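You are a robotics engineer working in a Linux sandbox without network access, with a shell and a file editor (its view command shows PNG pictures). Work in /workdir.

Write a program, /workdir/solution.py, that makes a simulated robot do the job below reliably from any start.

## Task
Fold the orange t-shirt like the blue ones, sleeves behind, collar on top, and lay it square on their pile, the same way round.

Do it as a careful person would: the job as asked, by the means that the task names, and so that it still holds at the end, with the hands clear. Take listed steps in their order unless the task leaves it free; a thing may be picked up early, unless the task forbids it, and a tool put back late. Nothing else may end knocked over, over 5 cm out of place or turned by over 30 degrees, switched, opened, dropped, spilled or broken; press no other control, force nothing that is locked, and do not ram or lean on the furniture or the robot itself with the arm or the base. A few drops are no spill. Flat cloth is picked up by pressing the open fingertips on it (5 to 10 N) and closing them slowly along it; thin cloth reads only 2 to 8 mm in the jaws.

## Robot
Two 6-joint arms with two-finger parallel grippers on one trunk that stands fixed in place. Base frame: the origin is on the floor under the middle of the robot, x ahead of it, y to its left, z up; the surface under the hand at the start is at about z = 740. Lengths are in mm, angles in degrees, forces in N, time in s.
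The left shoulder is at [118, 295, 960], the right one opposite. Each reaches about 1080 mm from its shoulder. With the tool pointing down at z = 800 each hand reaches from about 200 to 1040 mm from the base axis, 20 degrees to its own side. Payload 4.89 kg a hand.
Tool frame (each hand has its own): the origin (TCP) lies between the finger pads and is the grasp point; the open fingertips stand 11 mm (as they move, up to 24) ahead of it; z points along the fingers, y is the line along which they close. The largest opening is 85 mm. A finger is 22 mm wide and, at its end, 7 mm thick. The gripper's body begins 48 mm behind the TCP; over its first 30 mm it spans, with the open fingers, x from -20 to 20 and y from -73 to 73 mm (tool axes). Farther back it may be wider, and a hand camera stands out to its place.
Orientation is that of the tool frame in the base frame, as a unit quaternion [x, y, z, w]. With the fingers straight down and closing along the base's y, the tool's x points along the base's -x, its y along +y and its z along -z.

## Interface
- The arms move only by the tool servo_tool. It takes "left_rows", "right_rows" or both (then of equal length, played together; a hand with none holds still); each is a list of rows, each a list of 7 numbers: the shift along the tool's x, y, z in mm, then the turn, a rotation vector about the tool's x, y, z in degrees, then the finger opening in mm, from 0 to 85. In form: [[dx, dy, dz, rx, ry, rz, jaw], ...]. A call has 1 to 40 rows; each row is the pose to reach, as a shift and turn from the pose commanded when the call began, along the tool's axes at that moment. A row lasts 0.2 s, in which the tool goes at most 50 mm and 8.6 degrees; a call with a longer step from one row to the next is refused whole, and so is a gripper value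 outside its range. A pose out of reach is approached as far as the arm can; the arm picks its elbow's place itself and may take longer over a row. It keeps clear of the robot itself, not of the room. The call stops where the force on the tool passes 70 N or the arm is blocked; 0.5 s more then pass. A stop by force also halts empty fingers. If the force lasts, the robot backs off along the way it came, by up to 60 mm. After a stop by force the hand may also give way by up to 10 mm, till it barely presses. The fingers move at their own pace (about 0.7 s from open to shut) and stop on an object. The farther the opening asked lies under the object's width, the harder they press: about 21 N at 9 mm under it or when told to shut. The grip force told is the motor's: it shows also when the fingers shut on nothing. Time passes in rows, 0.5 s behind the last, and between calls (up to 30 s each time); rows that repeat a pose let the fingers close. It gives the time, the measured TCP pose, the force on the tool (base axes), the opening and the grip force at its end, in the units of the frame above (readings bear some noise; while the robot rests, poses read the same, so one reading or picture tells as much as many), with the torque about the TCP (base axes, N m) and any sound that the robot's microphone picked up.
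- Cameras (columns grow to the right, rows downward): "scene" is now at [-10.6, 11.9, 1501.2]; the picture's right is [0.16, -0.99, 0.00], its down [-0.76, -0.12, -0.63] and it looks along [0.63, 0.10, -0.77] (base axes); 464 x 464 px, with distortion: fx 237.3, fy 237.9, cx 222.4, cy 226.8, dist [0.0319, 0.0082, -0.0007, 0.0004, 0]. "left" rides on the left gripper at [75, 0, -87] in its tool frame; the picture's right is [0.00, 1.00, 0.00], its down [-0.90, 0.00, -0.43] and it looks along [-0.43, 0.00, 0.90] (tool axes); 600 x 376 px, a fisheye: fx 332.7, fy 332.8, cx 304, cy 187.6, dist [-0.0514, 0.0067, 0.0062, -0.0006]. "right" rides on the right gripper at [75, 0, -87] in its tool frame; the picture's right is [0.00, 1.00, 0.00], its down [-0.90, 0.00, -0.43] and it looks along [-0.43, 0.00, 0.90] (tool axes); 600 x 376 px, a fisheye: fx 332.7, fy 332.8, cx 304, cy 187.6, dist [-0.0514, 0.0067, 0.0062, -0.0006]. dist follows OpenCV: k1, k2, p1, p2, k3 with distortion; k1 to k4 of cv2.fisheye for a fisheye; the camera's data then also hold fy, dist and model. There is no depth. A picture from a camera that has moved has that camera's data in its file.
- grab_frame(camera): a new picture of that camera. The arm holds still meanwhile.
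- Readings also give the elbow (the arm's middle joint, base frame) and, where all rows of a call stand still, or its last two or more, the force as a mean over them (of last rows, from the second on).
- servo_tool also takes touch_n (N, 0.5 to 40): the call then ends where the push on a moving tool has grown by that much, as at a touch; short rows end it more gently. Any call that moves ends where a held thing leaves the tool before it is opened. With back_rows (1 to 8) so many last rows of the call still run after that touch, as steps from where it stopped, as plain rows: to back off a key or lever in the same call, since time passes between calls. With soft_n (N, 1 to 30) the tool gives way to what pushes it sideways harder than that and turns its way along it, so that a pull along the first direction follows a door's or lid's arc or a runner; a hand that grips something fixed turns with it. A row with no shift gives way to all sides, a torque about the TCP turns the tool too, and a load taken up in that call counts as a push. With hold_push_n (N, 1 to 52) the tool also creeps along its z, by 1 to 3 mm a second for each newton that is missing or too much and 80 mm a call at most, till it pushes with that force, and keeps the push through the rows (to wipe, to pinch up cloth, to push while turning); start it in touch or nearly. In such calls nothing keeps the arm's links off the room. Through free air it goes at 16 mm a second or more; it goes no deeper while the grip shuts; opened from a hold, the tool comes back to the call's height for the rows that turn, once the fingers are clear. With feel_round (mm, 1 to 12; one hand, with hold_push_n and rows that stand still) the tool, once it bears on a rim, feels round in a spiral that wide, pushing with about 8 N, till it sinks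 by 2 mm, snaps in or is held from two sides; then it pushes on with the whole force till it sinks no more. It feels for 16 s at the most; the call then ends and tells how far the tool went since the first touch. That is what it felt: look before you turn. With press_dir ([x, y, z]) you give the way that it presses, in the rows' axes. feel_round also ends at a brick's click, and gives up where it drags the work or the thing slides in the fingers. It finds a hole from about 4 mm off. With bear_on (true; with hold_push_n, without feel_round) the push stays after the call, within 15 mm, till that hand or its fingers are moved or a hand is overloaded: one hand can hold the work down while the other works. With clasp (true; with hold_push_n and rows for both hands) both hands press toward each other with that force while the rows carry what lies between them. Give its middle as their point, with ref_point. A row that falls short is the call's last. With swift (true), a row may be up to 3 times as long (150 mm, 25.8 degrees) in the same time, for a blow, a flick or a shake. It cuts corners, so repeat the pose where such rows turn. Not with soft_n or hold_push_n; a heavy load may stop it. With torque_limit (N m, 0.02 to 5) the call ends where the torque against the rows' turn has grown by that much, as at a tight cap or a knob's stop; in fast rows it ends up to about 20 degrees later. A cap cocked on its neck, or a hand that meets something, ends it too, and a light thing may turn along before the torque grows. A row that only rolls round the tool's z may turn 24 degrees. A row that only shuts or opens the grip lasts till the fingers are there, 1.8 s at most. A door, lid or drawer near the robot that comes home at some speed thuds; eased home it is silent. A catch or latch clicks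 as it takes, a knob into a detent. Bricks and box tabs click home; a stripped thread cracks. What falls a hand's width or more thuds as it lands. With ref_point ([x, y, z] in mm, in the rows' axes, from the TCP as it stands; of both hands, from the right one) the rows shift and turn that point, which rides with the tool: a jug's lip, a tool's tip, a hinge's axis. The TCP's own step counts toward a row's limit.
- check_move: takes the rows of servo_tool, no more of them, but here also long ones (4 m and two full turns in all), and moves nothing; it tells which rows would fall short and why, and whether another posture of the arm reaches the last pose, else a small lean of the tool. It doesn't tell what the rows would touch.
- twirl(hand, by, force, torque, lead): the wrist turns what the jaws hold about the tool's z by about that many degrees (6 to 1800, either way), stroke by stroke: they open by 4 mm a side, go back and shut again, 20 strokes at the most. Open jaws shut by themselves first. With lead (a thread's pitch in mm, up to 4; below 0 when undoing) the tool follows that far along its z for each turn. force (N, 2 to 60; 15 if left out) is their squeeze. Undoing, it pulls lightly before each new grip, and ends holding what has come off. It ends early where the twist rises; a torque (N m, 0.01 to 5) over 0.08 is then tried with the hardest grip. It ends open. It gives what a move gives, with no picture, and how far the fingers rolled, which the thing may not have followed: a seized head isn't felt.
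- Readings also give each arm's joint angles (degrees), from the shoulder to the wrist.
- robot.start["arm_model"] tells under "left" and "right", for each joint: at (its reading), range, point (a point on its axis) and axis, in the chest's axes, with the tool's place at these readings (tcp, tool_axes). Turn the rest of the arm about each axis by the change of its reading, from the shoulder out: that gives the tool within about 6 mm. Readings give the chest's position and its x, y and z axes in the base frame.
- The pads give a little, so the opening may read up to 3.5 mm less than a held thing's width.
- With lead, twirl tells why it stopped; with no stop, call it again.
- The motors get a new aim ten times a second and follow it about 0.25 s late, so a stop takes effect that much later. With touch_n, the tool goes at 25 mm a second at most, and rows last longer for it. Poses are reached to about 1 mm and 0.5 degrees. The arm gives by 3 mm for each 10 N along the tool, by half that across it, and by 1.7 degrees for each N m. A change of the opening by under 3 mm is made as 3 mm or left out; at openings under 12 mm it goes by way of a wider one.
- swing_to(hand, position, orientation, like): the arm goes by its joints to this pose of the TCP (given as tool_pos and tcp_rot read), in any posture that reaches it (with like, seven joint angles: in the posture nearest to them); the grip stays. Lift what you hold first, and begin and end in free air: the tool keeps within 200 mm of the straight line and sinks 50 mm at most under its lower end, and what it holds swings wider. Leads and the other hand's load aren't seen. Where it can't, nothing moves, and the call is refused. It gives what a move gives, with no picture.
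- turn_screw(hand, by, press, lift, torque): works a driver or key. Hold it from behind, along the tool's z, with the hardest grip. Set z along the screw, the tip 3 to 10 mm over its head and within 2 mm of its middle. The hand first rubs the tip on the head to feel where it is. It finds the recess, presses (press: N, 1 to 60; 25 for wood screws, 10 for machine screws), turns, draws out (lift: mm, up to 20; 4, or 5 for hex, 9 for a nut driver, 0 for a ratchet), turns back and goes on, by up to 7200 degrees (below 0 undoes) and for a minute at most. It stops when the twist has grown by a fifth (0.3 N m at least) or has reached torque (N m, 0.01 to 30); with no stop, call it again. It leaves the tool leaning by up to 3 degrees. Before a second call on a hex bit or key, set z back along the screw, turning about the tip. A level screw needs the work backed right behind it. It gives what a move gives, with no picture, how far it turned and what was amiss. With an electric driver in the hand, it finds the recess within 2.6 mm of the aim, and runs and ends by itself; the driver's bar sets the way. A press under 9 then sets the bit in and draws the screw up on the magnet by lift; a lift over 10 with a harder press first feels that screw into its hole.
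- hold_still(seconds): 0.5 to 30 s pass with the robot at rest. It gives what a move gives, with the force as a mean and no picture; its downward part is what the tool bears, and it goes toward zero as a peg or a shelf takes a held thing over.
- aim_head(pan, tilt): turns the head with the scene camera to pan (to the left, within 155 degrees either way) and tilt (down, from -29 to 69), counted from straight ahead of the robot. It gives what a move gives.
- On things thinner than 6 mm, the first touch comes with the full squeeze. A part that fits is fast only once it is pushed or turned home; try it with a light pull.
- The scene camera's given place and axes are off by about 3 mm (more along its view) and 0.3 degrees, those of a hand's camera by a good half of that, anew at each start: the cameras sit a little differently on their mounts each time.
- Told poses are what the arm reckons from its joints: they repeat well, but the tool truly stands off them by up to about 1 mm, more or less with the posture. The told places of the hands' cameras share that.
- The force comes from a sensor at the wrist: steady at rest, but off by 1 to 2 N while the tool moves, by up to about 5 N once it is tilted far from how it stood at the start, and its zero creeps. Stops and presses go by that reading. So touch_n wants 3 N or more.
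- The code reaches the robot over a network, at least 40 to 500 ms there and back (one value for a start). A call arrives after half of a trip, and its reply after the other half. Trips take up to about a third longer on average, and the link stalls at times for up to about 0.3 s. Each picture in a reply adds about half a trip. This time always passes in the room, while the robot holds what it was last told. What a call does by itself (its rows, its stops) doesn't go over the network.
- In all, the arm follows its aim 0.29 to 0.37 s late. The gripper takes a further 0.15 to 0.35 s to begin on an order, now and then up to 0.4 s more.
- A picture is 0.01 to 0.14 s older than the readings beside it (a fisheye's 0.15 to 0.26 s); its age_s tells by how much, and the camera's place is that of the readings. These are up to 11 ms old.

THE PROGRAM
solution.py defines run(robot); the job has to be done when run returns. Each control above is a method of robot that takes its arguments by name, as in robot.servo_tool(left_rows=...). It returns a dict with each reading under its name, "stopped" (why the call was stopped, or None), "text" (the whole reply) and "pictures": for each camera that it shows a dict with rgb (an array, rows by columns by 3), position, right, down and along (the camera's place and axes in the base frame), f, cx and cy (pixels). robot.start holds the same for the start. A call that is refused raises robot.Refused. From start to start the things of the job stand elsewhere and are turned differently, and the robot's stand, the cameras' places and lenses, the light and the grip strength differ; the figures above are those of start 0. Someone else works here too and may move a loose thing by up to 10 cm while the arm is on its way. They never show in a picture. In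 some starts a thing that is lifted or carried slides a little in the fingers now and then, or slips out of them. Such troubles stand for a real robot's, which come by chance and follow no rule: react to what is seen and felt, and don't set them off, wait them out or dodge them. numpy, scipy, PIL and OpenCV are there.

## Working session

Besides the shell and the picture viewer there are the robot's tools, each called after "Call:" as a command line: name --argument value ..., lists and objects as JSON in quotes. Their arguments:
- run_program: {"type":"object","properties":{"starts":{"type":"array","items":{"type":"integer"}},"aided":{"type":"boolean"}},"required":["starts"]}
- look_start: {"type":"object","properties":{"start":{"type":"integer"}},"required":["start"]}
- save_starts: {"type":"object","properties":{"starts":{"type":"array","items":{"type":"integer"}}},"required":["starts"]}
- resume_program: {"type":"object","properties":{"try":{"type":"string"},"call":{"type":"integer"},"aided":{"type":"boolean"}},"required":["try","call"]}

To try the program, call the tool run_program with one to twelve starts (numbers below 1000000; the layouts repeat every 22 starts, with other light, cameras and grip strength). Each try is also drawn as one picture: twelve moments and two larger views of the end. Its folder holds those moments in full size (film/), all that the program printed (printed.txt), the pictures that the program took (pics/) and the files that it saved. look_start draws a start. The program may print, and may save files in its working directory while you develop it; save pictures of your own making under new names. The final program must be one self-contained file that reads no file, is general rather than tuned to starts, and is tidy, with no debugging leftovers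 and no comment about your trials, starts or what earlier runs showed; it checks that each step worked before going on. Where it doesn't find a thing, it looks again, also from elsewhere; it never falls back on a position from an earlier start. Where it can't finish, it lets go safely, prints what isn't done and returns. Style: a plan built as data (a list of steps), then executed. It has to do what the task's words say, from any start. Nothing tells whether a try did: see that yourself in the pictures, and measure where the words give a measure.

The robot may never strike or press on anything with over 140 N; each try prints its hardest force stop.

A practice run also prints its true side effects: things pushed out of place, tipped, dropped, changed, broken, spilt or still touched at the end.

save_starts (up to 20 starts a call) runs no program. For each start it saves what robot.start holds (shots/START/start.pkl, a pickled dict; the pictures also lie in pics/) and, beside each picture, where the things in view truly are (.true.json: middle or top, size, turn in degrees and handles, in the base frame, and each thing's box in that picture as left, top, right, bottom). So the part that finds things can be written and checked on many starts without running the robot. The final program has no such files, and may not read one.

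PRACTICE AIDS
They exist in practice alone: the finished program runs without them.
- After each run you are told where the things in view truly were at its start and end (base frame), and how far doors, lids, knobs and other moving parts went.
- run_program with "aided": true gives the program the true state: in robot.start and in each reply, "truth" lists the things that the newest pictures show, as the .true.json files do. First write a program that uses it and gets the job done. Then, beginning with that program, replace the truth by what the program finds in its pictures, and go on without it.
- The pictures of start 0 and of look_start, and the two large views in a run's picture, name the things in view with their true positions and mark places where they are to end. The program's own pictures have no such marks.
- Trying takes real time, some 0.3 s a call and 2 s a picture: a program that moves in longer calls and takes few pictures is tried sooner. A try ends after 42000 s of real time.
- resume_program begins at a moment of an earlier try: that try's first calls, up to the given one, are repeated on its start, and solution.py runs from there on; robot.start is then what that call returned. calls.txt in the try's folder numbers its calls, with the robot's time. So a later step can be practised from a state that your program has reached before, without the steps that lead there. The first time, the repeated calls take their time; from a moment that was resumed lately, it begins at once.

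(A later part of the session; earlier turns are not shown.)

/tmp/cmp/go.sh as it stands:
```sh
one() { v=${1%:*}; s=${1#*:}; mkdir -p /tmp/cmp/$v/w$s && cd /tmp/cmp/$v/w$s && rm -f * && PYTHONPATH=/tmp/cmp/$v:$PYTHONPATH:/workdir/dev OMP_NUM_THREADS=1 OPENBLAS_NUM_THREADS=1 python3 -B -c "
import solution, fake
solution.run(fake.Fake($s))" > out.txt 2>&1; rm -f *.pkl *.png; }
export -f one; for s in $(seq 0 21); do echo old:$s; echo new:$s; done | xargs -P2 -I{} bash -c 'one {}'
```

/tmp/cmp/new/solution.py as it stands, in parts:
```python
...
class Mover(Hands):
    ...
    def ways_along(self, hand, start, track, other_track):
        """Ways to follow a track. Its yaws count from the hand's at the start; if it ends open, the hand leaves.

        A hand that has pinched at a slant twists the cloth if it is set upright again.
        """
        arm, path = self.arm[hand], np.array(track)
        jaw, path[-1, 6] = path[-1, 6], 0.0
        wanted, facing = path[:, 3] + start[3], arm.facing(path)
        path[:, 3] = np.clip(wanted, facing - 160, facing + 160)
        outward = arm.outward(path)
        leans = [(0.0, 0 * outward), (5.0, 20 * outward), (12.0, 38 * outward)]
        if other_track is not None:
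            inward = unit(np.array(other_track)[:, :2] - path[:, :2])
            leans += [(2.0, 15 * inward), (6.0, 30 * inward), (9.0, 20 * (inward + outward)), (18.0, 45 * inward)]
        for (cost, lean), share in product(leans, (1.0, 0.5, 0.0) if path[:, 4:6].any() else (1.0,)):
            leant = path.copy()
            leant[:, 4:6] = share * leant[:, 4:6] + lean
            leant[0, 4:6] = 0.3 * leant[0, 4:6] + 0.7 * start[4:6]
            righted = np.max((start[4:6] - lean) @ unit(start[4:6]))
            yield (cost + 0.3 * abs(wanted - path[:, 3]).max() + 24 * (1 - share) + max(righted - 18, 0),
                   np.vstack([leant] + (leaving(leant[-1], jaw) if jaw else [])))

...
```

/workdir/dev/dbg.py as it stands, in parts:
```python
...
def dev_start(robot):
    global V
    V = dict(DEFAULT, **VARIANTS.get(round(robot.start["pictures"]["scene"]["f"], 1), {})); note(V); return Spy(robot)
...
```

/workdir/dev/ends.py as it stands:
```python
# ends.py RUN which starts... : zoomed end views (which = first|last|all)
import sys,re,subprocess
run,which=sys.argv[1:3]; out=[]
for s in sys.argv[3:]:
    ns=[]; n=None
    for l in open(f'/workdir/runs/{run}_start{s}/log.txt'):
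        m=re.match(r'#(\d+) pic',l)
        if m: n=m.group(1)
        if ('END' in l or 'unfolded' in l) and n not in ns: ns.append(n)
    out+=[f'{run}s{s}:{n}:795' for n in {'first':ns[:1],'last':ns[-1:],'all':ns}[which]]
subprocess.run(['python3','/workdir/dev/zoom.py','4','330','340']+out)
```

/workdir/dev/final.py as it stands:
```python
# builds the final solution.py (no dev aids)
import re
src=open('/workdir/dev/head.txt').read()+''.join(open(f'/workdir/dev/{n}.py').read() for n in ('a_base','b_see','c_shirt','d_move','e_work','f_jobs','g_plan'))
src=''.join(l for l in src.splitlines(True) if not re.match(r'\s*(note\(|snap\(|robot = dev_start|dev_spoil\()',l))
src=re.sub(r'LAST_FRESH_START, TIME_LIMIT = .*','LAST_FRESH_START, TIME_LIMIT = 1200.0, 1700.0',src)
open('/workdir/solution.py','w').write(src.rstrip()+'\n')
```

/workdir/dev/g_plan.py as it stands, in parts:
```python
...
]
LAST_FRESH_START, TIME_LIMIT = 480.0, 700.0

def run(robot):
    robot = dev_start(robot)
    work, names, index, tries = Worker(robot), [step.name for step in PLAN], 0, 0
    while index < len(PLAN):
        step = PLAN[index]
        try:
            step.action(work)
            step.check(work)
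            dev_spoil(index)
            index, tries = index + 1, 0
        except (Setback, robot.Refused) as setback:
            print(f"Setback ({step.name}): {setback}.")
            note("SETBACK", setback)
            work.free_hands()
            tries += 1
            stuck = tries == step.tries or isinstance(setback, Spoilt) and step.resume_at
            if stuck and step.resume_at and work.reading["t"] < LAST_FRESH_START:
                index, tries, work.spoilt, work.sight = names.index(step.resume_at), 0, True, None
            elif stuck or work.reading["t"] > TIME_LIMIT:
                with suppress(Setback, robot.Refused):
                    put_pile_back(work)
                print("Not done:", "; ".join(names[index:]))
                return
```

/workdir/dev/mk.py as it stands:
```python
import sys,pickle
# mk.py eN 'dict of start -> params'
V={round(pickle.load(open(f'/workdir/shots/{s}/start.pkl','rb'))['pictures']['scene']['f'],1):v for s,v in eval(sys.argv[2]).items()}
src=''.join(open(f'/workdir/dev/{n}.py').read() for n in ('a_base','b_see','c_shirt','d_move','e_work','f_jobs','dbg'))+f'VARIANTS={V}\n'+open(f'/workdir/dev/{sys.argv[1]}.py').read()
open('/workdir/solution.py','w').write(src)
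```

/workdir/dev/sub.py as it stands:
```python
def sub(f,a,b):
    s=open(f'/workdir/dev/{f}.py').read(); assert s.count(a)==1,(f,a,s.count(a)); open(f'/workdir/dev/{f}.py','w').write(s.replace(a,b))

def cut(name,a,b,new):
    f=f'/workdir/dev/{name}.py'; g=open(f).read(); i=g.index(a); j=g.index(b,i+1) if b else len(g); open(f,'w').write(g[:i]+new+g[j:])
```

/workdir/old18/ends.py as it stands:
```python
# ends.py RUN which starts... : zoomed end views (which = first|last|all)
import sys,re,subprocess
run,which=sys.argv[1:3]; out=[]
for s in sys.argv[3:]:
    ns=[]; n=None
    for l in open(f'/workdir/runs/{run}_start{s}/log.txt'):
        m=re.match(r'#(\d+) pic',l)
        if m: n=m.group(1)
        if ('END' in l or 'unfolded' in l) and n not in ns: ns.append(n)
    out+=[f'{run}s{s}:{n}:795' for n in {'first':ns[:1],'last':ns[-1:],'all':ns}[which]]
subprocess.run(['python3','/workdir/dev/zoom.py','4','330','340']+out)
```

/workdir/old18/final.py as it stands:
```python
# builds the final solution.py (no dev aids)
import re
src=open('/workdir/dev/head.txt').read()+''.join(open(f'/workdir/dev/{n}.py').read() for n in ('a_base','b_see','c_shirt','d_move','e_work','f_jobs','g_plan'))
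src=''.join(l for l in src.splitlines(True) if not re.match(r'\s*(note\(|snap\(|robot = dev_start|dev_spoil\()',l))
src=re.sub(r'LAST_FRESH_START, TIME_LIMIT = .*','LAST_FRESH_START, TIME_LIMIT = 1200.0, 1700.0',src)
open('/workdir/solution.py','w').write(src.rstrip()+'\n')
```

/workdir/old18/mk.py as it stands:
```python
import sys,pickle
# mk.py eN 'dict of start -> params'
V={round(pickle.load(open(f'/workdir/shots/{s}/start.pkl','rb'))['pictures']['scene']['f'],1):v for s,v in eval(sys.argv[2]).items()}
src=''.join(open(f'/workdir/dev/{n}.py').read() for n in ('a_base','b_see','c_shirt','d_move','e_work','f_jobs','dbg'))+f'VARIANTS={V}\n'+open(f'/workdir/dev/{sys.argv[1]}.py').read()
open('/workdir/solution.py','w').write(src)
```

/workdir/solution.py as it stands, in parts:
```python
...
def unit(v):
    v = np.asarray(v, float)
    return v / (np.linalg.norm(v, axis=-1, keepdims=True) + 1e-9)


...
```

```bash
cd /tmp/cmp; for i in $(seq 1 55); do [ -f /tmp/bash_jobs.1000/4dd52f018297/rc ] && break; sleep 10; done; ls new | tr '\n' ' '; for s in $(seq 0 21); do [ -f new/w$s/log.txt ] || continue; echo "== $s $(cat new/w$s/out.txt | tail -2 | cut -c1-150)"; diff <(grep "cost" old/w$s/log.txt | sed 's/cost [0-9.]*//;s/\.0//g;s/-0/0/g') <(grep "cost" new/w$s/log.txt| sed 's/cost [0-9.]*//;s/\.0//g;s/-0/0/g') | grep "^[<>]"; done
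```

```text
solution.py w0 w1 w10 w11 w12 w13 w14 w15 w16 w17 w18 w2 w3 w4 w5 w6 w7 w8 w9 == 0 
== 1 
== 2 
== 3 
<     [('l', [0, -15, 0], [120, 33, -29], [115, 45, -8]), ('r', [0, 15, 0], [120, 9, 5], [120, 30, 18])]
>     [('l', [0, -15, 0], [120, 39, -21], [115, 42, 2]), ('r', [0, 15, 0], [120, 19, 24], [120, 40, 33])]
== 4 
<     [('l', [0, -15, 0], [108, 19, -25], [108, 43, -18]), ('r', [0, 15, 0], [108, 10, 3], [108, 33, 11])]
>     [('l', [0, -15, 0], [108, 26, -22], [108, 38, -3]), ('r', [0, 15, 0], [108, 5, 17], [108, 29, 25])]
== 5 
== 6 
== 7 
== 8 
== 9 
== 10 
<     [('r', [46, 0, 0], [46, 29, -28])]
<     [('l', [-45, 11, -11], [-45, 29, 1]), ('r', [5, 30, 3], [5, 18, 18])]
<     [('l', [-45, 0, 0], [-151, 18, -61], [-151, 4, -38]), ('r', [135, -11, 11], [29, 5, -9], [29, 17, -31])]
>     [('r', [46, 21, 21], [46, 47, -19])]
>     [('l', [-44, 0, 0], [-44, 17, 18]), ('r', [86, 3, 42], [86, -5, 39])]
>     [('l', [-44, 0, 0], [-151, 18, -61], [-151, 4, -38]), ('r', [136, -11, 10], [29, 5, -9], [29, 17, -31])]
== 11 
== 12 
== 13 
== 14 
<     [('l', [-70, 10, -28], [-70, 40, 0]), ('r', [90, 0, 30], [90, 40, 0])]
>     [('l', [-70, 10, -28], [-70, 42, -15]), ('r', [70, 5, 14], [70, 40, 0])]
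== 15 
<     [('l', [-9, 0, 0], [-9, -6, -39]), ('r', [-9, 0, 0], [-9, 8, -32])]
<     [('l', [-10, 0, 0], [-10, 7, 39]), ('r', [-10, 30, -5], [-10, 7, 39])]
<     [('l', [-100, 0, 0], [-100, 25, -4]), ('r', [80, 0, 0], [80, 25, -4])]
<     [('l', [-100, 0, 0], [-68, 21, -24], [-68, 44, -15]), ('r', [80, 3, 15], [112, 9, 4], [112, 32, 13])]
>     [('l', [1, 15, 0], [1, 1, -40]), ('r', [1, 15, 0], [1, 15, -32])]
>     [('l', [1, 15, 0], [1, 14, 32]), ('r', [1, 15, 0], [1, 0, 40])]
>     [('l', [-89, 0, 0], [-89, 25, 0]), ('r', [91, 0, 0], [91, 25, 0])]
>     [('l', [-89, 0, 0], [-68, 21, -24], [-68, 44, -15]), ('r', [91, 0, 0], [112, 9, 4], [112, 32, 13])]
== 16 
== 17 
<     [('l', [-69, -5, 14], [-69, -37, -14]), ('r', [91, 1, -30], [91, -34, -12])]
>     [('l', [-69, -5, 14], [-69, -37, -14]), ('r', [61, 0, 0], [61, -34, -12])]
== 18 
<     [('l', [-1, -15, 0], [117, 39, -25], [117, 38, 3]), ('r', [-1, 15, 0], [117, 14, 20], [117, 24, 29])]
```

```bash
cd /workdir; for i in $(seq 1 50); do [ -f /tmp/bash_jobs.1000/4dd52f018297/rc ] && break; sleep 10; done; cat /tmp/bash_jobs.1000/4dd52f018297/rc; python3 - <<'E'
exec(open('/workdir/dev/sub.py').read())
sub('d_move','''            righted = np.max((start[4:6] - lean) @ unit(start[4:6]))
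''','''            righted = np.linalg.norm(start[4:6]) - max(np.min(lean @ unit(start[4:6])), 0)
''')
sub('d_move','max(righted - 18, 0)','2 * max(righted - 30, 0)')
sub('d_move','pinched at a slant twists','pinched at a steep slant twists')
E
python3 dev/mk.py g_plan "{}" && cp solution.py /tmp/cmp/new/solution.py; cp old18/solution_final.py solution.py; sed -i 's/echo old:$s; //' /tmp/cmp/go.sh
```

```text
0
```

```bash
bash /tmp/cmp/go.sh; cd /tmp/cmp; for s in $(seq 0 21); do echo "== $s $(cat new/w$s/out.txt | tail -2 | cut -c1-150)"; diff <(grep "cost" old/w$s/log.txt | sed 's/cost [0-9.]*//;s/\.0//g;s/-0/0/g') <(grep "cost" new/w$s/log.txt| sed 's/cost [0-9.]*//;s/\.0//g;s/-0/0/g') | grep "^[<>]"; done
```

```text
Still running in the background as job /tmp/bash_jobs.1000/17d01573b4b1 (pid 8097).
```

```bash
cd /workdir; cat dev/head.txt; sed -n '1,/^class Arm/p' dev/a_base.py; sed -n '/^class Hands/,$p' dev/a_base.py
```

```text
"""Folds the orange t-shirt like the blue ones and lays it on their pile.

The shirt is stretched between two far corners until its collar lies open, taken by
the shoulders and laid face down. Both sides are folded in with their sleeves, the hem
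is folded up to the collar, and the packet is turned over onto the pile.
PLAN, at the end, lists these steps, each with the check that it has to pass.
"""

from collections import namedtuple
from contextlib import suppress
from functools import partial
from itertools import combinations, product

import cv2
import numpy as np
from scipy import ndimage, optimize
from scipy.spatial import cKDTree
from scipy.spatial.transform import Rotation

HANDS = ("left", "right")
OTHER = {"left": "right", "right": "left"}


class Setback(Exception):
    """A step did not work, but it can be tried again."""


class Spoilt(Setback):
    """The shirt has lost its shape and has to be opened out anew."""


def unit(v):
    v = np.asarray(v, float)
    return v / (np.linalg.norm(v, axis=-1, keepdims=True) + 1e-9)


def heading(v):
    return float(np.degrees(np.arctan2(v[1], v[0])))


def direction(degrees):
    return np.array([np.cos(np.radians(degrees)), np.sin(np.radians(degrees))])


def left_of(v):
    return np.array([-v[1], v[0]])


def wrap(degrees, period=360.0):
    return (degrees + period / 2) % period - period / 2


# ---------------------------------------------------------------- arms
# A pose is [x, y, z, yaw, lean x, lean y, jaw]. Its place is that of the shut
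# fingertips; the lean (degrees) is the way that the fingers point off the vertical.

TIP = 24.0
UPPER_ARM, FOREARM, WRIST_SIDE, WRIST_LINK, HAND_LENGTH = 425.0, 392.0, 134.0, 100.0, 242.0
DECK_FRONT, DECK_Z = 170.0, 798.0
FINGERS_DOWN = Rotation.from_quat([0, 1, 0, 0])


def pose(xy, z, yaw=0.0, lean=(0.0, 0.0), jaw=0.0):
    return np.array([xy[0], xy[1], z, yaw, lean[0], lean[1], jaw], float)


def changed(p, xy=None, z=None, yaw=None, lean=None, jaw=None):
    p = np.array(p, float)
    for where, value in ((slice(0, 2), xy), (2, z), (3, yaw), (slice(4, 6), lean), (6, jaw)):
        if value is not None:
            p[where] = value
    return p


def raised(p, by):
    return changed(p, z=p[2] + by)


def length_of(paths):
    return max(map(len, paths.values()))


def turn_of(p):
    p = np.asarray(p, float)
    zero = np.zeros_like(p[..., 3])
    lean = Rotation.from_rotvec(np.stack([p[..., 5], -p[..., 4], zero], -1), degrees=True)
    return lean * Rotation.from_rotvec(np.stack([zero, zero, p[..., 3]], -1), degrees=True) * FINGERS_DOWN


def tip_drop(p):
    """How far the lowest edge of the fingertips lies under the pose's place."""
    axes = turn_of(p).as_matrix()
    ahead = np.interp(p[6], [0, 15, 30, 45, 60, 85], [24.2, 24.5, 23.7, 22.0, 18.6, 11.0]) - TIP
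    return -ahead * axes[2, 2] + 11 * abs(axes[2, 0]) + (p[6] / 2 + 7) * abs(axes[2, 1])


class Arm:
class Hands:
    """Moves the hands through poses given in the base frame."""

    def __init__(self, robot):
        self.robot, self.reading = robot, robot.start
        self.arm = {h: Arm(robot.start, h) for h in HANDS}
        self.at, self.aim = {}, {}
        for h in HANDS:
            self.take_reading(h, 0.0, 0.0 if self.reading[h + "_gripper_force"] > 3 else min(self.width(h), 85.0))

    def measured(self, hand):
        return np.array(self.reading[hand + "_tool_pos"], float), Rotation.from_quat(self.reading[hand + "_tcp_rot"])

    def width(self, hand):
        return self.reading[hand + "_width"]

    def has_cloth(self, hand):
        return self.width(hand) > 0.8

    def force(self, hand):
        return np.array(self.reading[hand + "_wrist_force"], float)

    def take_reading(self, hand, near_yaw, jaw):
        tcp, turn = self.aim[hand] = self.measured(hand)
        z = turn.apply([0, 0, 1])
        p = pose(tcp + TIP * z, tcp[2] + TIP * z[2], 0, unit(z[:2]) * np.degrees(np.arccos(min(-z[2], 1))), jaw)
        yaw = -(turn_of(p).inv() * turn).as_rotvec(degrees=True)[2]
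        self.at[hand] = changed(p, yaw=near_yaw + wrap(yaw - near_yaw))

    def rows_through(self, paths, pace):
        """The paths cut into rows of at most `pace` mm, the hands keeping step."""
        rows = {h: [self.at[h]] for h in paths}
        turn_step = 22.0 if np.max(pace) > 45 else 7.5
        for i, step in enumerate(np.broadcast_to(pace, length_of(paths))):
            legs = {h: (rows[h][-1], path[min(i, len(path) - 1)]) for h, path in paths.items()}
            n = max(max(np.linalg.norm((b - a)[:3]) / step, np.linalg.norm((b - a)[3:6]) / turn_step) for a, b in legs.values())
            n = max(1, int(np.ceil(n - 1e-6)))
            while any(np.degrees((t[:-1].inv() * t[1:]).magnitude().max()) > 1.1 * turn_step
                      for t in (turn_of(np.linspace(a, b, n + 1)) for a, b in legs.values())):
                n += 1
            for h, (a, b) in legs.items():
                rows[h] += list(np.linspace(a, b, n + 1)[1:])
        return {h: np.array(r[1:]) for h, r in rows.items()}

    def follow(self, paths, pace=45.0, **options):
        """Plays the paths, going on after a harmless halt; returns why the robot stopped short, or None."""
        rows = self.rows_through(paths, pace)
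        if np.max(pace) > 45:
            options["swift"] = True
        while True:
            batch = {h: r[:40] for h, r in rows.items()}
            self.reading = self.robot.servo_tool(**{h + "_rows": self.as_steps(h, r) for h, r in batch.items()}, **options)
            stopped, errors = self.reading["stopped"], np.max([self.errors(h, r) for h, r in batch.items()], 0)
            halted = stopped or errors[-1] > 15
            last = np.argmin(errors) if halted else len(errors) - 1
            for h, r in batch.items():
                if halted:
                    self.take_reading(h, r[last, 3], r[last, 6])
                else:
                    self.settle(h, r[last])
            harmless = not stopped or "left the tool" in stopped and all(map(self.has_cloth, paths))
            if not harmless or errors[last] > 25:
                return stopped or "a hand fell short of its pose"
            if last + 1 == length_of(rows):
                return None
            rows = self.rows_through({h: r[last + 1:] for h, r in rows.items()}, np.max(pace))

    def as_steps(self, hand, rows):
        """Poses as shifts and turns from the commanded pose, along the tool's axes."""
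        turns, back = turn_of(rows), self.aim[hand][1].inv()
        shifts = back.apply(rows[:, :3] - TIP * turns.apply([0, 0, 1]) - self.aim[hand][0])
        return np.column_stack([shifts, (back * turns).as_rotvec(degrees=True), np.clip(rows[:, 6], 0, 85)]).round(3).tolist()

    def errors(self, hand, rows):
        """How far the hand is from each of these poses, less what the arm gives under its load."""
        tcp, turn = self.measured(hand)
        return (np.linalg.norm(rows[:, :3] - tcp - TIP * turn.apply([0, 0, 1]), axis=1) - 0.6 * np.linalg.norm(self.force(hand))
                + np.degrees((turn_of(rows).inv() * turn).magnitude()) + 0.02 * abs(rows[:, 6] - self.width(hand)))

    def settle(self, hand, row):
        """Keeps track of the commanded pose, from which the next rows count."""
        (tcp, turn), wanted_turn = self.measured(hand), turn_of(row)
        wanted = row[:3] - TIP * wanted_turn.apply([0, 0, 1])
        trust = 0.6 if np.linalg.norm(self.force(hand)) < 2.5 else 0.0
        slip = Rotation.from_rotvec(trust * (wanted_turn.inv() * turn).as_rotvec())
        self.at[hand], self.aim[hand] = row.copy(), (wanted + trust * (tcp - wanted), wanted_turn * slip)
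```

```bash
cd /workdir; cat dev/b_see.py
```

```text
# ---------------------------------------------------------------- seeing
# Pictures are redrawn as maps: views from straight above onto a level plane.

CELL = 2.0
MAP_ORIGIN = np.array([1500.0, 1100.0])
MAP_SHAPE = (750, 1100)


def to_place(cells):
    """Base-frame x, y of map cells given as (column, row)."""
    return MAP_ORIGIN - CELL * np.asarray(cells, float)[..., ::-1]


def to_cell(places):
    return ((MAP_ORIGIN - np.asarray(places, float)[..., :2]) / CELL)[..., ::-1]


MAP_PLACES = to_place(np.stack(np.meshgrid(np.arange(MAP_SHAPE[1]), np.arange(MAP_SHAPE[0])), -1)).astype(np.float32)


def value_at(image, places):
    columns, rows = np.moveaxis(to_cell(places), -1, 0)
    return ndimage.map_coordinates(image.astype(np.float32, copy=False), [rows, columns], float, order=1, mode="nearest")


def project(picture, points):
    """Pixels of base-frame points; points behind the camera fall outside the picture."""
    d = np.asarray(points) - np.asarray(picture["position"], np.float32)
    x, y, z = (d @ np.asarray(picture[axis], np.float32) for axis in ("right", "down", "along"))
    k = [float(c) for c in picture.get("dist", [])] + [0.0] * 5
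    if picture.get("model") == "fisheye":
        r = np.hypot(x, y) + 1e-6
        t = np.arctan2(r, z)
        t2 = t * t
        scale = t * (1 + t2 * (k[0] + t2 * (k[1] + t2 * (k[2] + t2 * k[3])))) / r
        u, v = x * scale, y * scale
    else:
        a, b = np.clip(x / np.maximum(z, 1), -3, 3), np.clip(y / np.maximum(z, 1), -3, 3)
        r2 = a * a + b * b
        scale = 1 + r2 * (k[0] + r2 * (k[1] + r2 * k[4]))
        u = a * scale + 2 * k[2] * a * b + k[3] * (r2 + 2 * a * a)
        v = b * scale + k[2] * (r2 + 2 * b * b) + 2 * k[3] * a * b
    pixels = np.stack([picture["cx"] + picture["f"] * u, picture["cy"] + picture.get("fy", picture["f"]) * v], -1)
    return np.where((z > 1)[..., None], pixels, -100).astype(np.float32)


def blobs(mask, least):
    """The connected parts of a mask of at least that many square mm, the largest first."""
    _, labels, stats, _ = cv2.connectedComponentsWithStats(mask.astype(np.uint8))
    order = 1 + np.argsort(-stats[1:, cv2.CC_STAT_AREA])
    return [labels == i for i in order if stats[i, cv2.CC_STAT_AREA] * CELL**2 >= least]


def disc(radius):
    n = int(round(radius / CELL))
    return cv2.getStructuringElement(cv2.MORPH_ELLIPSE, (2 * n + 1, 2 * n + 1))


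def outline(mask):
    """The border of a mask, anticlockwise, as places 2 mm apart."""
    contours, _ = cv2.findContours(mask.astype(np.uint8), cv2.RETR_EXTERNAL, cv2.CHAIN_APPROX_NONE)
    ring = ndimage.gaussian_filter1d(to_place(max(contours, key=cv2.contourArea)[:, 0]), 1.5, axis=0, mode="wrap")
    return resample(np.vstack([ring, ring[:1]]), 2.0)


def way_into(mask, place):
    """From a place near the border of a mask, the direction in which most of it lies."""
    rays = MAP_PLACES[mask] - place
    return unit(rays[np.linalg.norm(rays, axis=1) < 45].sum(0))


def resample(line, step):
    run = np.r_[0, np.cumsum(np.linalg.norm(np.diff(line, axis=0), axis=1))]
    at = np.arange(0, run[-1], step)
    return np.column_stack([np.interp(at, run, column) for column in np.transpose(line)])


class Frame:
    """A place on the table with a direction, and the size of a rectangle about it."""

    def __init__(self, origin, ahead, size=(0.0, 0.0)):
        self.origin, self.ahead, self.size = np.array(origin, float), unit(ahead), np.array(size, float)
        self.left = left_of(self.ahead)
        self.axes = np.array([self.ahead, self.left])

    def local(self, places):
        return (np.asarray(places)[..., :2] - self.origin) @ self.axes.T

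    def place(self, local):
        return self.origin + np.asarray(local, float) @ self.axes

    def depth(self, places):
        """How far places lie inside the rectangle."""
        return np.min(self.size / 2 - abs(self.local(places)), axis=-1)

    def corners(self):
        return self.place(self.size / 2 * [(1, 1), (1, -1), (-1, -1), (-1, 1)])

    def rim(self):
        return resample(self.corners()[[0, 1, 2, 3, 0]], 2.0)

    def axis_along(self, way):
        return max((self.ahead, self.left, -self.ahead, -self.left), key=lambda axis: axis @ way)

    def between(self, low, high):
        return Frame(self.place(np.add(low, high) / 2), self.ahead, np.subtract(high, low))


class View:
    """One picture as a map at the height z; `balls` are the parts of the robot that may hide it."""

    def __init__(self, picture, z, balls=None):
        self.picture = picture
        points = np.dstack([MAP_PLACES, np.full(MAP_SHAPE, z, np.float32)])
        pixels = project(picture, points)
        rgb = np.ascontiguousarray(picture["rgb"]).astype(np.float32)
        plain = (np.ptp(rgb, axis=2) < 0.4 * rgb.max(2)) & (rgb.max(2) > 90) & (rgb.max(2) < 250)
        if plain.sum() > 500:
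            rgb /= np.median(rgb[plain] / rgb[plain].mean(1, keepdims=True), 0)
        self.rgb = cv2.remap(rgb, pixels, None, cv2.INTER_LINEAR, borderMode=cv2.BORDER_REPLICATE)
        self.seen = cv2.remap(np.ones(rgb.shape[:2], np.uint8), pixels, None, cv2.INTER_NEAREST) > 0
        if balls is not None:
            self.seen &= ~self.hidden(points[2::5, 2::5] - picture["position"], balls[0] - picture["position"], balls[1])
        r, g, b = cv2.split(cv2.GaussianBlur(self.rgb, (0, 0), 0.7))
        self.grey = (r + g + b) / 3
        self.warmth = (r - b) / (r + b + 20)
        self.orange = self.seen & (self.warmth > 0.29) & (r > 1.2 * g)
        if self.orange.any():
            self.orange &= self.warmth > 0.53 * np.median(self.warmth[self.orange])
        self.blue = self.seen & (self.warmth < -0.16) & (b > 1.2 * g)

    @staticmethod
    def hidden(rays, centres, radii):
        away = np.linalg.norm(centres, axis=1)
        clear = away > radii + 25
        rays = rays / np.linalg.norm(rays, axis=2, keepdims=True)
        hit = (rays @ centres[clear].T > np.sqrt(away[clear] ** 2 - radii[clear] ** 2)).any(2)
        return cv2.resize(hit.astype(np.uint8), MAP_SHAPE[::-1], interpolation=cv2.INTER_NEAREST) > 0


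def grown(mask, radius):
    return cv2.dilate(mask.astype(np.uint8), disc(radius)) > 0


def solid(mask, radius):
    """A mask with its gaps and holes filled."""
    return ndimage.binary_fill_holes(cv2.morphologyEx(mask.astype(np.uint8), cv2.MORPH_CLOSE, disc(radius)))


def garment(view, colour):
    """The patch of that colour which is most like a garment on a plain table, or None."""
    best, found = 0.0, None
    for patch in blobs(cv2.morphologyEx(colour.astype(np.uint8), cv2.MORPH_OPEN, disc(6)), 12000)[:12]:
        ring = grown(patch, 50) & ~grown(patch, 20) & view.seen
        score = np.mean(abs(view.warmth[ring]) < 0.1) * np.median(abs(view.warmth[patch])) if ring.any() else 0.0
        if score > max(best, 0.15):
            best, found = score, solid(patch, 20)
    return found


def find_table(view, garments):
    """The table's rectangle: on each side of the garments, the first long edge that is sharper than a shadow's."""
    usable = (~grown(~view.seen, 12) & ~grown(garments, 30)).astype(np.float32)
    shade = cv2.GaussianBlur(np.log(view.grey + 10), (0, 0), 2.0)
    slope = -np.dstack(np.gradient(shade)) * usable[..., None]
    middle = MAP_PLACES[garments].mean(0)
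    near = (np.linalg.norm(MAP_PLACES - middle, axis=2) < 650) & (np.linalg.norm(slope, axis=2) > 0.006)
    places, slopes = MAP_PLACES[near] - middle, np.clip(slope[near], -0.05, 0.05)

    def sharpness(angle):
        return np.sum(np.bincount(((places @ direction(angle) + 700) / 6).astype(int), slopes @ direction(angle)) ** 2)

    frame = Frame(middle, direction(max(np.arange(-60, 60.1, 0.5), key=sharpness)))

    def edge(way, low, high):
        steps = np.arange(np.max((MAP_PLACES[garments] - middle) @ way), 1300.0, CELL)
        grid = middle + steps[:, None, None] * way + np.arange(low, high, 10.0)[:, None] * left_of(way)
        known = value_at(usable, grid) > 0.9
        change = abs(np.ma.median(np.ma.array(value_at(slope @ way, grid), mask=~known), axis=1).filled(0))
        change[known.sum(1) < 12] = 0
        hits = np.nonzero(change > max(0.01, 0.2 * change.max()))[0]
        if len(hits) == 0:
            return steps[np.nonzero(known.sum(1) >= 12)[0].max(initial=0)]
        return steps[hits[0] + np.argmax(change[hits[0]:hits[0] + 8])]

    far, close = edge(frame.ahead, -500, 500), edge(-frame.ahead, -500, 500)
    left, right = edge(frame.left, 30 - far, close - 30), edge(-frame.left, 30 - close, far - 30)
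    return frame.between((-close, -right), (far, left))


def fit_rectangle(border):
    """The rectangle along whose sides most of an outline runs."""
    centre, size, angle = cv2.minAreaRect(border.astype(np.float32))

    def frame(v):
        return Frame(v[:2], direction(v[2]), v[3:])

    guess = np.r_[centre, angle, np.array(size) - 10]
    return frame(optimize.least_squares(lambda v: frame(v).depth(border), guess, loss="soft_l1", f_scale=2.0).x)


def ink(view, mask):
    """Where the white print shows on a garment."""
    inner = ~grown(~mask, 14) & view.seen
    pale = cv2.GaussianBlur(view.rgb.min(2) / (view.rgb.max(2) + 10), (0, 0), 1.0)
    return inner & (pale > np.median(pale[inner]) + 0.15) & (view.grey > np.median(view.grey[inner])) if inner.any() else inner


def extent(frame, border):
    local = frame.local(border)
    return frame.between(*np.percentile(local, (3, 97), axis=0))


def box_of(border, ahead):
    """The rectangle of an outline, pointing the most nearly along `ahead`."""
    box = fit_rectangle(border)
    return extent(Frame(box.origin, box.axis_along(ahead)), border)


def folded_frame(view, mask):
    """The rectangle of a folded shirt. Its axis runs midway between the sides, from the print by the fold to the collar."""
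    border, printed = outline(mask), ink(view, mask)
    if printed.sum() * CELL**2 < 300:
        return None
    box = box_of(border, border.mean(0) - MAP_PLACES[printed].mean(0))
    cells = box.local(MAP_PLACES[mask])
    slope = np.polyfit(*cells[abs(cells[:, 0]) < 0.3 * box.size[0]].T, 1)[0]
    return extent(Frame(box.origin, box.ahead + slope * box.left), border)


def print_place(view, mask, frame):
    """How far the print of a folded shirt lies from the collar's end, and how far to the left of the middle."""
    low, high = np.percentile(frame.local(MAP_PLACES[ink(view, mask)]), (2, 98), axis=0)
    return np.array([frame.size[0] / 2 - high[0], (low[1] + high[1]) / 2])


def follow_pile(pile, views):
    """The pile's rectangle, moved off the bare table and onto as much of its outline as the views show past the shirt."""
    blues = [solid(v.blue, 14) for v in views]
    bare = np.any([v.seen & ~solid(blue | grown(v.warmth > 0.2, 10), 4) for v, blue in zip(views, blues)], 0)
    patches = blobs(np.any(blues, 0) & ~bare & (pile.depth(MAP_PLACES) > -170), 3000)
    rim = MAP_PLACES[np.any(patches, 0) & grown(bare, 2)]
    astray = CELL * ndimage.distance_transform_edt(bare).astype(np.float32)

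    def frame(v):
        return Frame(pile.origin + v[:2], direction(heading(pile.ahead) + 25 * np.tanh(v[2] / 50)), pile.size)

    def misfits(v):
        return np.r_[frame(v).depth(rim), value_at(astray, frame(v).place(pile.local(pile.rim()[::5]))), 0.2 * v]

    fits = [optimize.least_squares(misfits, (x, y, 0.0), loss="soft_l1", f_scale=3.0) for x, y in product((0.0, 70.0, -70.0), repeat=2)]
    return frame(min(fits, key=lambda fit: fit.cost).x)


def height_of(places, pictures, heights):
    """The height at which two pictures agree best about these places."""
    def likeness(z):
        points = np.column_stack([places, np.full(len(places), z)])
        a, b = (ndimage.map_coordinates(grey, project(p, points).T[::-1], order=1) for p, grey in zip(pictures, greys))
        return np.nan_to_num(np.corrcoef(a, b)[0, 1])

    greys = [cv2.GaussianBlur(np.mean(p["rgb"], axis=2), (0, 0), 1.2) for p in pictures]
    return max(heights, key=likeness)
```

```bash
for i in $(seq 1 55); do [ -f /tmp/bash_jobs.1000/17d01573b4b1/rc ] && break; sleep 10; done; cat /tmp/bash_jobs.1000/17d01573b4b1/stdout
```

```text
== 0 
== 1 
== 2 
== 3 
== 4 
== 5 
== 6 
<     [('l', [-111, 0, 0], [-117, 7, -24], [-117, 24, -29]), ('r', [69, 5, 14], [63, 0, 0], [63, 0, 0])]
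>     [('l', [-111, -5, -14], [-117, 7, -24], [-117, 24, -29]), ('r', [69, 0, 0], [63, 0, 0], [63, 0, 0])]
== 7 
== 8 
== 9 
== 10 
<     [('r', [46, 0, 0], [46, 29, -28])]
<     [('l', [-45, 11, -11], [-45, 29, 1]), ('r', [5, 30, 3], [5, 18, 18])]
<     [('l', [-45, 0, 0], [-151, 18, -61], [-151, 4, -38]), ('r', [135, -11, 11], [29, 5, -9], [29, 17, -31])]
>     [('r', [45, 21, 21], [45, 28, -28])]
>     [('l', [-44, 0, 0], [-44, 17, 18]), ('r', [86, 3, 42], [86, -5, 39])]
>     [('l', [-44, 11, -10], [-151, 18, -61], [-151, 4, -38]), ('r', [136, 0, 0], [29, 5, -9], [29, 17, -31])]
== 11 
== 12 
<     [('l', [-90, 0, -15], [-98, 33, -29], [-98, 35, -5]), ('r', [90, 0, 0], [82, 14, 28], [82, 39, 25])]
>     [('l', [-90, 0, 0], [-98, 33, -29], [-98, 35, -5]), ('r', [90, 0, 15], [82, 14, 28], [82, 39, 25])]
== 13 
== 14 
== 15 
== 16 
== 17 
== 18 
== 19 
== 20 
== 21 
```

```bash
cd /workdir && python3 - <<'E'
g=open('dev/g_plan.py').read()
g=g.replace('480.0, 700.0','200.0, 480.0').replace('    robot = dev_start(robot)\n','    robot = dev_start(robot); globals()["LONE_INSET"] = V.get("lone", 14)\n')
open('dev/x_plan.py','w').write(g)
E
python3 dev/mk.py x_plan "{s:dict(lone=(14,21)[i%2]) for i,s in enumerate(range(1088,1331,22))}" && python3 -B -c "import solution"
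```

```text
(no output)
```

Call:
run_program --starts '[1088,1110,1132,1154,1176,1198,1220,1242,1264,1286,1308,1330]' --aided true

```text
start 1088: the program ran to its end; ended at 337 s after 139 calls; force stops 0; side effects: none; picture: runs/022_start1088/film.png
truly, at the start (base frame, mm): orange t-shirt middle [741.0, -317.0, 770.0], its own corners (two of the hem, then the upper outer ends) [[711.0, -243.0, 742.0], [711.0, -326.0, 745.0], [665.0, -359.0, 741.0], [779.0, -219.0, 741.0]], the middle of its top edge [781.0, -411.0, 749.0], 17% lying open; folded blue t-shirt middle [533.0, -528.0, 771.0], turned -151.0 degrees; folded blue t-shirt middle [539.0, -535.0, 750.0], turned -154.0 degrees
truly, at the end (base frame, mm): orange t-shirt middle [531.0, -509.0, 795.0], its own corners (two of the hem, then the upper outer ends) [[636.0, -582.0, 797.0], [541.0, -650.0, 790.0], [525.0, -497.0, 786.0], [529.0, -529.0, 800.0]], the middle of its top edge [595.0, -614.0, 798.0], 28% lying open; folded blue t-shirt middle [536.0, -522.0, 771.0], turned -145.0 degrees; folded blue t-shirt middle [537.0, -524.0, 750.0], turned -148.0 degrees
Setback (fold the other side and its sleeve in): something still sticks out at the side.

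start 1110: the program ran to its end; ended at 340 s after 140 calls; force stops 0; side effects: none; picture: runs/022_start1110/film.png
truly, at the start (base frame, mm): orange t-shirt middle [741.0, -317.0, 770.0], its own corners (two of the hem, then the upper outer ends) [[711.0, -243.0, 742.0], [711.0, -326.0, 745.0], [665.0, -359.0, 741.0], [779.0, -219.0, 741.0]], the middle of its top edge [781.0, -411.0, 749.0], 17% lying open; folded blue t-shirt middle [533.0, -528.0, 771.0], turned -151.0 degrees; folded blue t-shirt middle [539.0, -535.0, 750.0], turned -154.0 degrees
truly, at the end (base frame, mm): orange t-shirt middle [524.0, -504.0, 794.0], its own corners (two of the hem, then the upper outer ends) [[617.0, -598.0, 790.0], [567.0, -639.0, 790.0], [544.0, -444.0, 791.0], [534.0, -524.0, 798.0]], the middle of its top edge [594.0, -604.0, 793.0], 26% lying open; folded blue t-shirt middle [532.0, -523.0, 771.0], turned -146.0 degrees; folded blue t-shirt middle [535.0, -529.0, 750.0], turned -149.0 degrees
Setback (fold the other side and its sleeve in): something still sticks out at the side.

start 1132: the program ran to its end; ended at 410 s after 174 calls; force stops 0; side effects: none; picture: runs/022_start1132/film.png
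truly, at the start (base frame, mm): orange t-shirt middle [741.0, -317.0, 770.0], its own corners (two of the hem, then the upper outer ends) [[711.0, -243.0, 742.0], [711.0, -326.0, 745.0], [665.0, -359.0, 741.0], [779.0, -219.0, 741.0]], the middle of its top edge [781.0, -411.0, 749.0], 17% lying open; folded blue t-shirt middle [533.0, -528.0, 771.0], turned -151.0 degrees; folded blue t-shirt middle [539.0, -535.0, 750.0], turned -154.0 degrees
truly, at the end (base frame, mm): orange t-shirt middle [542.0, -519.0, 796.0], its own corners (two of the hem, then the upper outer ends) [[635.0, -582.0, 794.0], [559.0, -638.0, 785.0], [551.0, -502.0, 796.0], [551.0, -518.0, 807.0]], the middle of its top edge [616.0, -617.0, 779.0], 28% lying open; folded blue t-shirt middle [536.0, -526.0, 771.0], turned -146.0 degrees; folded blue t-shirt middle [538.0, -531.0, 750.0], turned -148.0 degrees
Setback (lay the shirt flat, face down): the shirt does not lie flat.
Setback (lay the shirt flat, face down): the shoulders do not lie open.
Setback (fold the other side and its sleeve in): something still sticks out at the side.

start 1154: the program ran to its end; ended at 301 s after 139 calls; force stops 0; side effects: none; picture: runs/022_start1154/film.png
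truly, at the start (base frame, mm): orange t-shirt middle [741.0, -318.0, 770.0], its own corners (two of the hem, then the upper outer ends) [[711.0, -243.0, 742.0], [711.0, -326.0, 745.0], [665.0, -359.0, 741.0], [779.0, -220.0, 741.0]], the middle of its top edge [781.0, -411.0, 749.0], 17% lying open; folded blue t-shirt middle [532.0, -528.0, 771.0], turned -151.0 degrees; folded blue t-shirt middle [539.0, -535.0, 750.0], turned -154.0 degrees
truly, at the end (base frame, mm): orange t-shirt middle [537.0, -511.0, 796.0], its own corners (two of the hem, then the upper outer ends) [[636.0, -566.0, 801.0], [533.0, -642.0, 788.0], [581.0, -494.0, 791.0], [531.0, -534.0, 801.0]], the middle of its top edge [594.0, -618.0, 790.0], 27% lying open; folded blue t-shirt middle [535.0, -520.0, 771.0], turned -145.0 degrees; folded blue t-shirt middle [537.0, -525.0, 750.0], turned -147.0 degrees
Setback (fold the other side and its sleeve in): something still sticks out at the side.

start 1176: the program ran to its end; ended at 317 s after 138 calls; force stops 0; side effects: none; picture: runs/022_start1176/film.png
truly, at the start (base frame, mm): orange t-shirt middle [741.0, -318.0, 770.0], its own corners (two of the hem, then the upper outer ends) [[711.0, -243.0, 742.0], [711.0, -326.0, 745.0], [665.0, -359.0, 741.0], [779.0, -220.0, 741.0]], the middle of its top edge [781.0, -411.0, 749.0], 17% lying open; folded blue t-shirt middle [532.0, -528.0, 771.0], turned -151.0 degrees; folded blue t-shirt middle [539.0, -535.0, 750.0], turned -154.0 degrees
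truly, at the end (base frame, mm): orange t-shirt middle [520.0, -515.0, 795.0], its own corners (two of the hem, then the upper outer ends) [[612.0, -589.0, 790.0], [559.0, -640.0, 788.0], [539.0, -473.0, 788.0], [524.0, -542.0, 800.0]], the middle of its top edge [565.0, -633.0, 793.0], 27% lying open; folded blue t-shirt middle [530.0, -521.0, 771.0], turned -146.0 degrees; folded blue t-shirt middle [533.0, -527.0, 750.0], turned -149.0 degrees
Setback (fold the other side and its sleeve in): something still sticks out at the side.

start 1198: the program ran to its end; ended at 343 s after 154 calls; force stops 0; side effects: none; picture: runs/022_start1198/film.png
truly, at the start (base frame, mm): orange t-shirt middle [741.0, -317.0, 770.0], its own corners (two of the hem, then the upper outer ends) [[711.0, -243.0, 742.0], [711.0, -326.0, 745.0], [665.0, -359.0, 741.0], [779.0, -219.0, 741.0]], the middle of its top edge [781.0, -411.0, 749.0], 17% lying open; folded blue t-shirt middle [533.0, -528.0, 771.0], turned -151.0 degrees; folded blue t-shirt middle [539.0, -535.0, 750.0], turned -154.0 degrees
truly, at the end (base frame, mm): orange t-shirt middle [516.0, -506.0, 794.0], its own corners (two of the hem, then the upper outer ends) [[627.0, -588.0, 792.0], [518.0, -666.0, 782.0], [537.0, -473.0, 788.0], [508.0, -500.0, 790.0]], the middle of its top edge [587.0, -596.0, 795.0], 27% lying open; folded blue t-shirt middle [534.0, -519.0, 771.0], turned -145.0 degrees; folded blue t-shirt middle [533.0, -524.0, 750.0], turned -147.0 degrees
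Setback (open the shirt out): the collar does not lie open yet.
Setback (fold the other side and its sleeve in): something still sticks out at the side.

start 1220: the program ran to its end; ended at 339 s after 140 calls; force stops 0; side effects: none; picture: runs/022_start1220/film.png
truly, at the start (base frame, mm): orange t-shirt middle [741.0, -317.0, 770.0], its own corners (two of the hem, then the upper outer ends) [[711.0, -243.0, 742.0], [711.0, -326.0, 745.0], [665.0, -359.0, 741.0], [779.0, -219.0, 741.0]], the middle of its top edge [781.0, -411.0, 749.0], 17% lying open; folded blue t-shirt middle [533.0, -528.0, 771.0], turned -151.0 degrees; folded blue t-shirt middle [539.0, -535.0, 750.0], turned -154.0 degrees
truly, at the end (base frame, mm): orange t-shirt middle [519.0, -503.0, 796.0], its own corners (two of the hem, then the upper outer ends) [[613.0, -574.0, 795.0], [543.0, -631.0, 785.0], [532.0, -466.0, 787.0], [523.0, -527.0, 799.0]], the middle of its top edge [590.0, -601.0, 787.0], 25% lying open; folded blue t-shirt middle [532.0, -520.0, 771.0], turned -145.0 degrees; folded blue t-shirt middle [532.0, -525.0, 750.0], turned -147.0 degrees
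Setback (fold the other side and its sleeve in): something still sticks out at the side.

start 1242: the program ran to its end; ended at 366 s after 139 calls; force stops 0; side effects: none; picture: runs/022_start1242/film.png
truly, at the start (base frame, mm): orange t-shirt middle [741.0, -318.0, 770.0], its own corners (two of the hem, then the upper outer ends) [[711.0, -243.0, 742.0], [711.0, -326.0, 745.0], [665.0, -359.0, 741.0], [779.0, -220.0, 741.0]], the middle of its top edge [781.0, -411.0, 749.0], 17% lying open; folded blue t-shirt middle [532.0, -528.0, 771.0], turned -151.0 degrees; folded blue t-shirt middle [539.0, -535.0, 750.0], turned -154.0 degrees
truly, at the end (base frame, mm): orange t-shirt middle [543.0, -508.0, 793.0], its own corners (two of the hem, then the upper outer ends) [[661.0, -576.0, 787.0], [553.0, -661.0, 784.0], [584.0, -472.0, 790.0], [541.0, -518.0, 792.0]], the middle of its top edge [618.0, -605.0, 786.0], 29% lying open; folded blue t-shirt middle [535.0, -523.0, 771.0], turned -144.0 degrees; folded blue t-shirt middle [536.0, -527.0, 750.0], turned -146.0 degrees
Setback (fold the other side and its sleeve in): something still sticks out at the side.
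Setback (lay the shirt square on the pile, collar on top): the shirt does not lie square on the pile.
Not done: lay the shirt square on the pile, collar on top; leave the pile where it stood

start 1264: the program ran to its end; ended at 455 s after 187 calls; force stops 0; side effects: none; picture: runs/022_start1264/film.png
truly, at the start (base frame, mm): orange t-shirt middle [741.0, -318.0, 770.0], its own corners (two of the hem, then the upper outer ends) [[711.0, -243.0, 742.0], [711.0, -326.0, 745.0], [665.0, -359.0, 741.0], [779.0, -220.0, 741.0]], the middle of its top edge [781.0, -411.0, 749.0], 17% lying open; folded blue t-shirt middle [532.0, -528.0, 771.0], turned -151.0 degrees; folded blue t-shirt middle [539.0, -535.0, 750.0], turned -154.0 degrees
truly, at the end (base frame, mm): orange t-shirt middle [547.0, -519.0, 793.0], its own corners (two of the hem, then the upper outer ends) [[653.0, -574.0, 791.0], [527.0, -655.0, 796.0], [570.0, -547.0, 786.0], [541.0, -550.0, 795.0]], the middle of its top edge [596.0, -625.0, 781.0], 30% lying open; folded blue t-shirt middle [535.0, -523.0, 771.0], turned -146.0 degrees; folded blue t-shirt middle [537.0, -528.0, 750.0], turned -148.0 degrees
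Setback (open the shirt out): the collar does not lie open yet.
Setback (lay the shirt flat, face down): the shirt does not lie flat.
Setback (lay the shirt flat, face down): the shoulders do not lie open.
Setback (fold the other side and its sleeve in): something still sticks out at the side.

start 1286: the program ran to its end; ended at 347 s after 140 calls; force stops 0; side effects: none; picture: runs/022_start1286/film.png
truly, at the start (base frame, mm): orange t-shirt middle [741.0, -317.0, 770.0], its own corners (two of the hem, then the upper outer ends) [[711.0, -243.0, 742.0], [711.0, -326.0, 745.0], [665.0, -359.0, 741.0], [779.0, -219.0, 741.0]], the middle of its top edge [781.0, -411.0, 749.0], 17% lying open; folded blue t-shirt middle [533.0, -528.0, 771.0], turned -151.0 degrees; folded blue t-shirt middle [539.0, -535.0, 750.0], turned -154.0 degrees
truly, at the end (base frame, mm): orange t-shirt middle [516.0, -517.0, 793.0], its own corners (two of the hem, then the upper outer ends) [[602.0, -605.0, 792.0], [493.0, -654.0, 773.0], [555.0, -519.0, 790.0], [528.0, -547.0, 795.0]], the middle of its top edge [574.0, -619.0, 795.0], 28% lying open; folded blue t-shirt middle [530.0, -519.0, 771.0], turned -148.0 degrees; folded blue t-shirt middle [534.0, -528.0, 750.0], turned -151.0 degrees
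Setback (fold the other side and its sleeve in): something still sticks out at the side.
Setback (leave the pile where it stood): the shirt has not kept its shape.
Not done: leave the pile where it stood

start 1308: the program ran to its end; ended at 318 s after 140 calls; force stops 0; side effects: none; picture: runs/022_start1308/film.png
truly, at the start (base frame, mm): orange t-shirt middle [741.0, -318.0, 770.0], its own corners (two of the hem, then the upper outer ends) [[711.0, -243.0, 742.0], [711.0, -326.0, 745.0], [665.0, -359.0, 741.0], [779.0, -220.0, 741.0]], the middle of its top edge [781.0, -411.0, 749.0], 17% lying open; folded blue t-shirt middle [532.0, -528.0, 771.0], turned -151.0 degrees; folded blue t-shirt middle [539.0, -535.0, 750.0], turned -154.0 degrees
truly, at the end (base frame, mm): orange t-shirt middle [522.0, -515.0, 795.0], its own corners (two of the hem, then the upper outer ends) [[602.0, -604.0, 794.0], [533.0, -647.0, 788.0], [545.0, -492.0, 789.0], [528.0, -547.0, 798.0]], the middle of its top edge [585.0, -621.0, 793.0], 28% lying open; folded blue t-shirt middle [532.0, -519.0, 771.0], turned -149.0 degrees; folded blue t-shirt middle [535.0, -528.0, 750.0], turned -151.0 degrees
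Setback (fold the other side and its sleeve in): something still sticks out at the side.

start 1330: the program ran to its end; ended at 312 s after 139 calls; force stops 0; side effects: none; picture: runs/022_start1330/film.png
truly, at the start (base frame, mm): orange t-shirt middle [741.0, -317.0, 770.0], its own corners (two of the hem, then the upper outer ends) [[711.0, -243.0, 742.0], [711.0, -326.0, 745.0], [665.0, -359.0, 741.0], [779.0, -219.0, 741.0]], the middle of its top edge [781.0, -411.0, 749.0], 17% lying open; folded blue t-shirt middle [533.0, -528.0, 771.0], turned -151.0 degrees; folded blue t-shirt middle [539.0, -535.0, 750.0], turned -154.0 degrees
truly, at the end (base frame, mm): orange t-shirt middle [545.0, -504.0, 794.0], its own corners (two of the hem, then the upper outer ends) [[639.0, -583.0, 793.0], [580.0, -645.0, 791.0], [573.0, -457.0, 791.0], [539.0, -520.0, 801.0]], the middle of its top edge [625.0, -597.0, 793.0], 27% lying open; folded blue t-shirt middle [538.0, -519.0, 771.0], turned -145.0 degrees; folded blue t-shirt middle [537.0, -526.0, 750.0], turned -147.0 degrees
Setback (fold the other side and its sleeve in): something still sticks out at the side.
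Setback (lay the shirt square on the pile, collar on top): the shirt does not lie square on the pile.
Not done: lay the shirt square on the pile, collar on top; leave the pile where it stood
```

```bash
cd /workdir && python3 dev/final.py; for s in 1088 1132 1176 1220 1264 1308 1110 1154 1198 1242 1286 1330; do echo $s $(grep -h "lone" runs/022_start$s/log.txt | sed "s/.*'lone'//") $(grep -h "packet" runs/022_start$s/log.txt | head -1) $(grep -h "END" runs/022_start$s/log.txt | tail -1); done; python3 dev/ends.py 022 last 1088 1132 1176 1220 1264 1308 1110 1154 1198 1242 1286 1330
```

```text
1088 : 14} packet [241. 214.] -5.2 END size [ 1. 19.] ends [[-3.0, 11.0], [-5.0, -8.0]] turn -0.3 out 13 fill 0.91 print 5 4
1132 : 14} packet [230. 202.] -1.6 END size [-7. 12.] ends [[0.0, 18.0], [7.0, 6.0]] turn -0.7 out 10 fill 0.94 print -16 -7
1176 : 14} packet [245. 212.] -3.6 END size [-0. 3.] ends [[-1.0, -2.0], [1.0, -4.0]] turn 0.4 out 11 fill 0.95 print -4 -10
1220 : 14} packet [229. 208.] -1.9 END size [-8. -3.] ends [[-12.0, 1.0], [-5.0, 3.0]] turn 0.5 out 12 fill 0.91 print -3 -10
1264 : 14} packet [240. 220.] -5.9 END size [-2. 18.] ends [[3.0, 17.0], [8.0, -4.0]] turn -2.4 out 9 fill 0.95 print -13 3
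1308 : 14} packet [232. 201.] -4.2 END size [-3. 11.] ends [[-2.0, 3.0], [3.0, -10.0]] turn -2.7 out 8 fill 0.94 print -8 -8
1110 : 21} packet [232. 203.] 0.5 END size [-5. -5.] ends [[-8.0, 3.0], [-3.0, 8.0]] turn 0.1 out 9 fill 0.94 print 7 -9
1154 : 21} packet [240. 202.] -5.4 END size [ 2. -4.] ends [[-2.0, 10.0], [0.0, 8.0]] turn -3.9 out 12 fill 0.95 print -5 -4
1198 : 21} packet [239. 214.] -2.0 END size [-6. 7.] ends [[-9.0, -2.0], [-5.0, -16.0]] turn -5.5 out 11 fill 0.91 print 2 2
1242 : 21} packet [245. 210.] -3.1 END size [ 2. 18.] ends [[1.0, 21.0], [-0.0, 3.0]] turn -1.3 out 8 fill 0.95 print -2 -5
1286 : 21} packet [243. 204.] -1.9 END size [-2. 20.] ends [[-2.0, 4.0], [-1.0, -18.0]] turn -4.7 out 11 fill 0.9 print -2 -16
1330 : 21} packet [240. 199.] -1.5 END size [-4. 5.] ends [[-2.0, 24.0], [-1.0, 20.0]] turn 2.6 out 9 fill 0.93 print -4 -11
```

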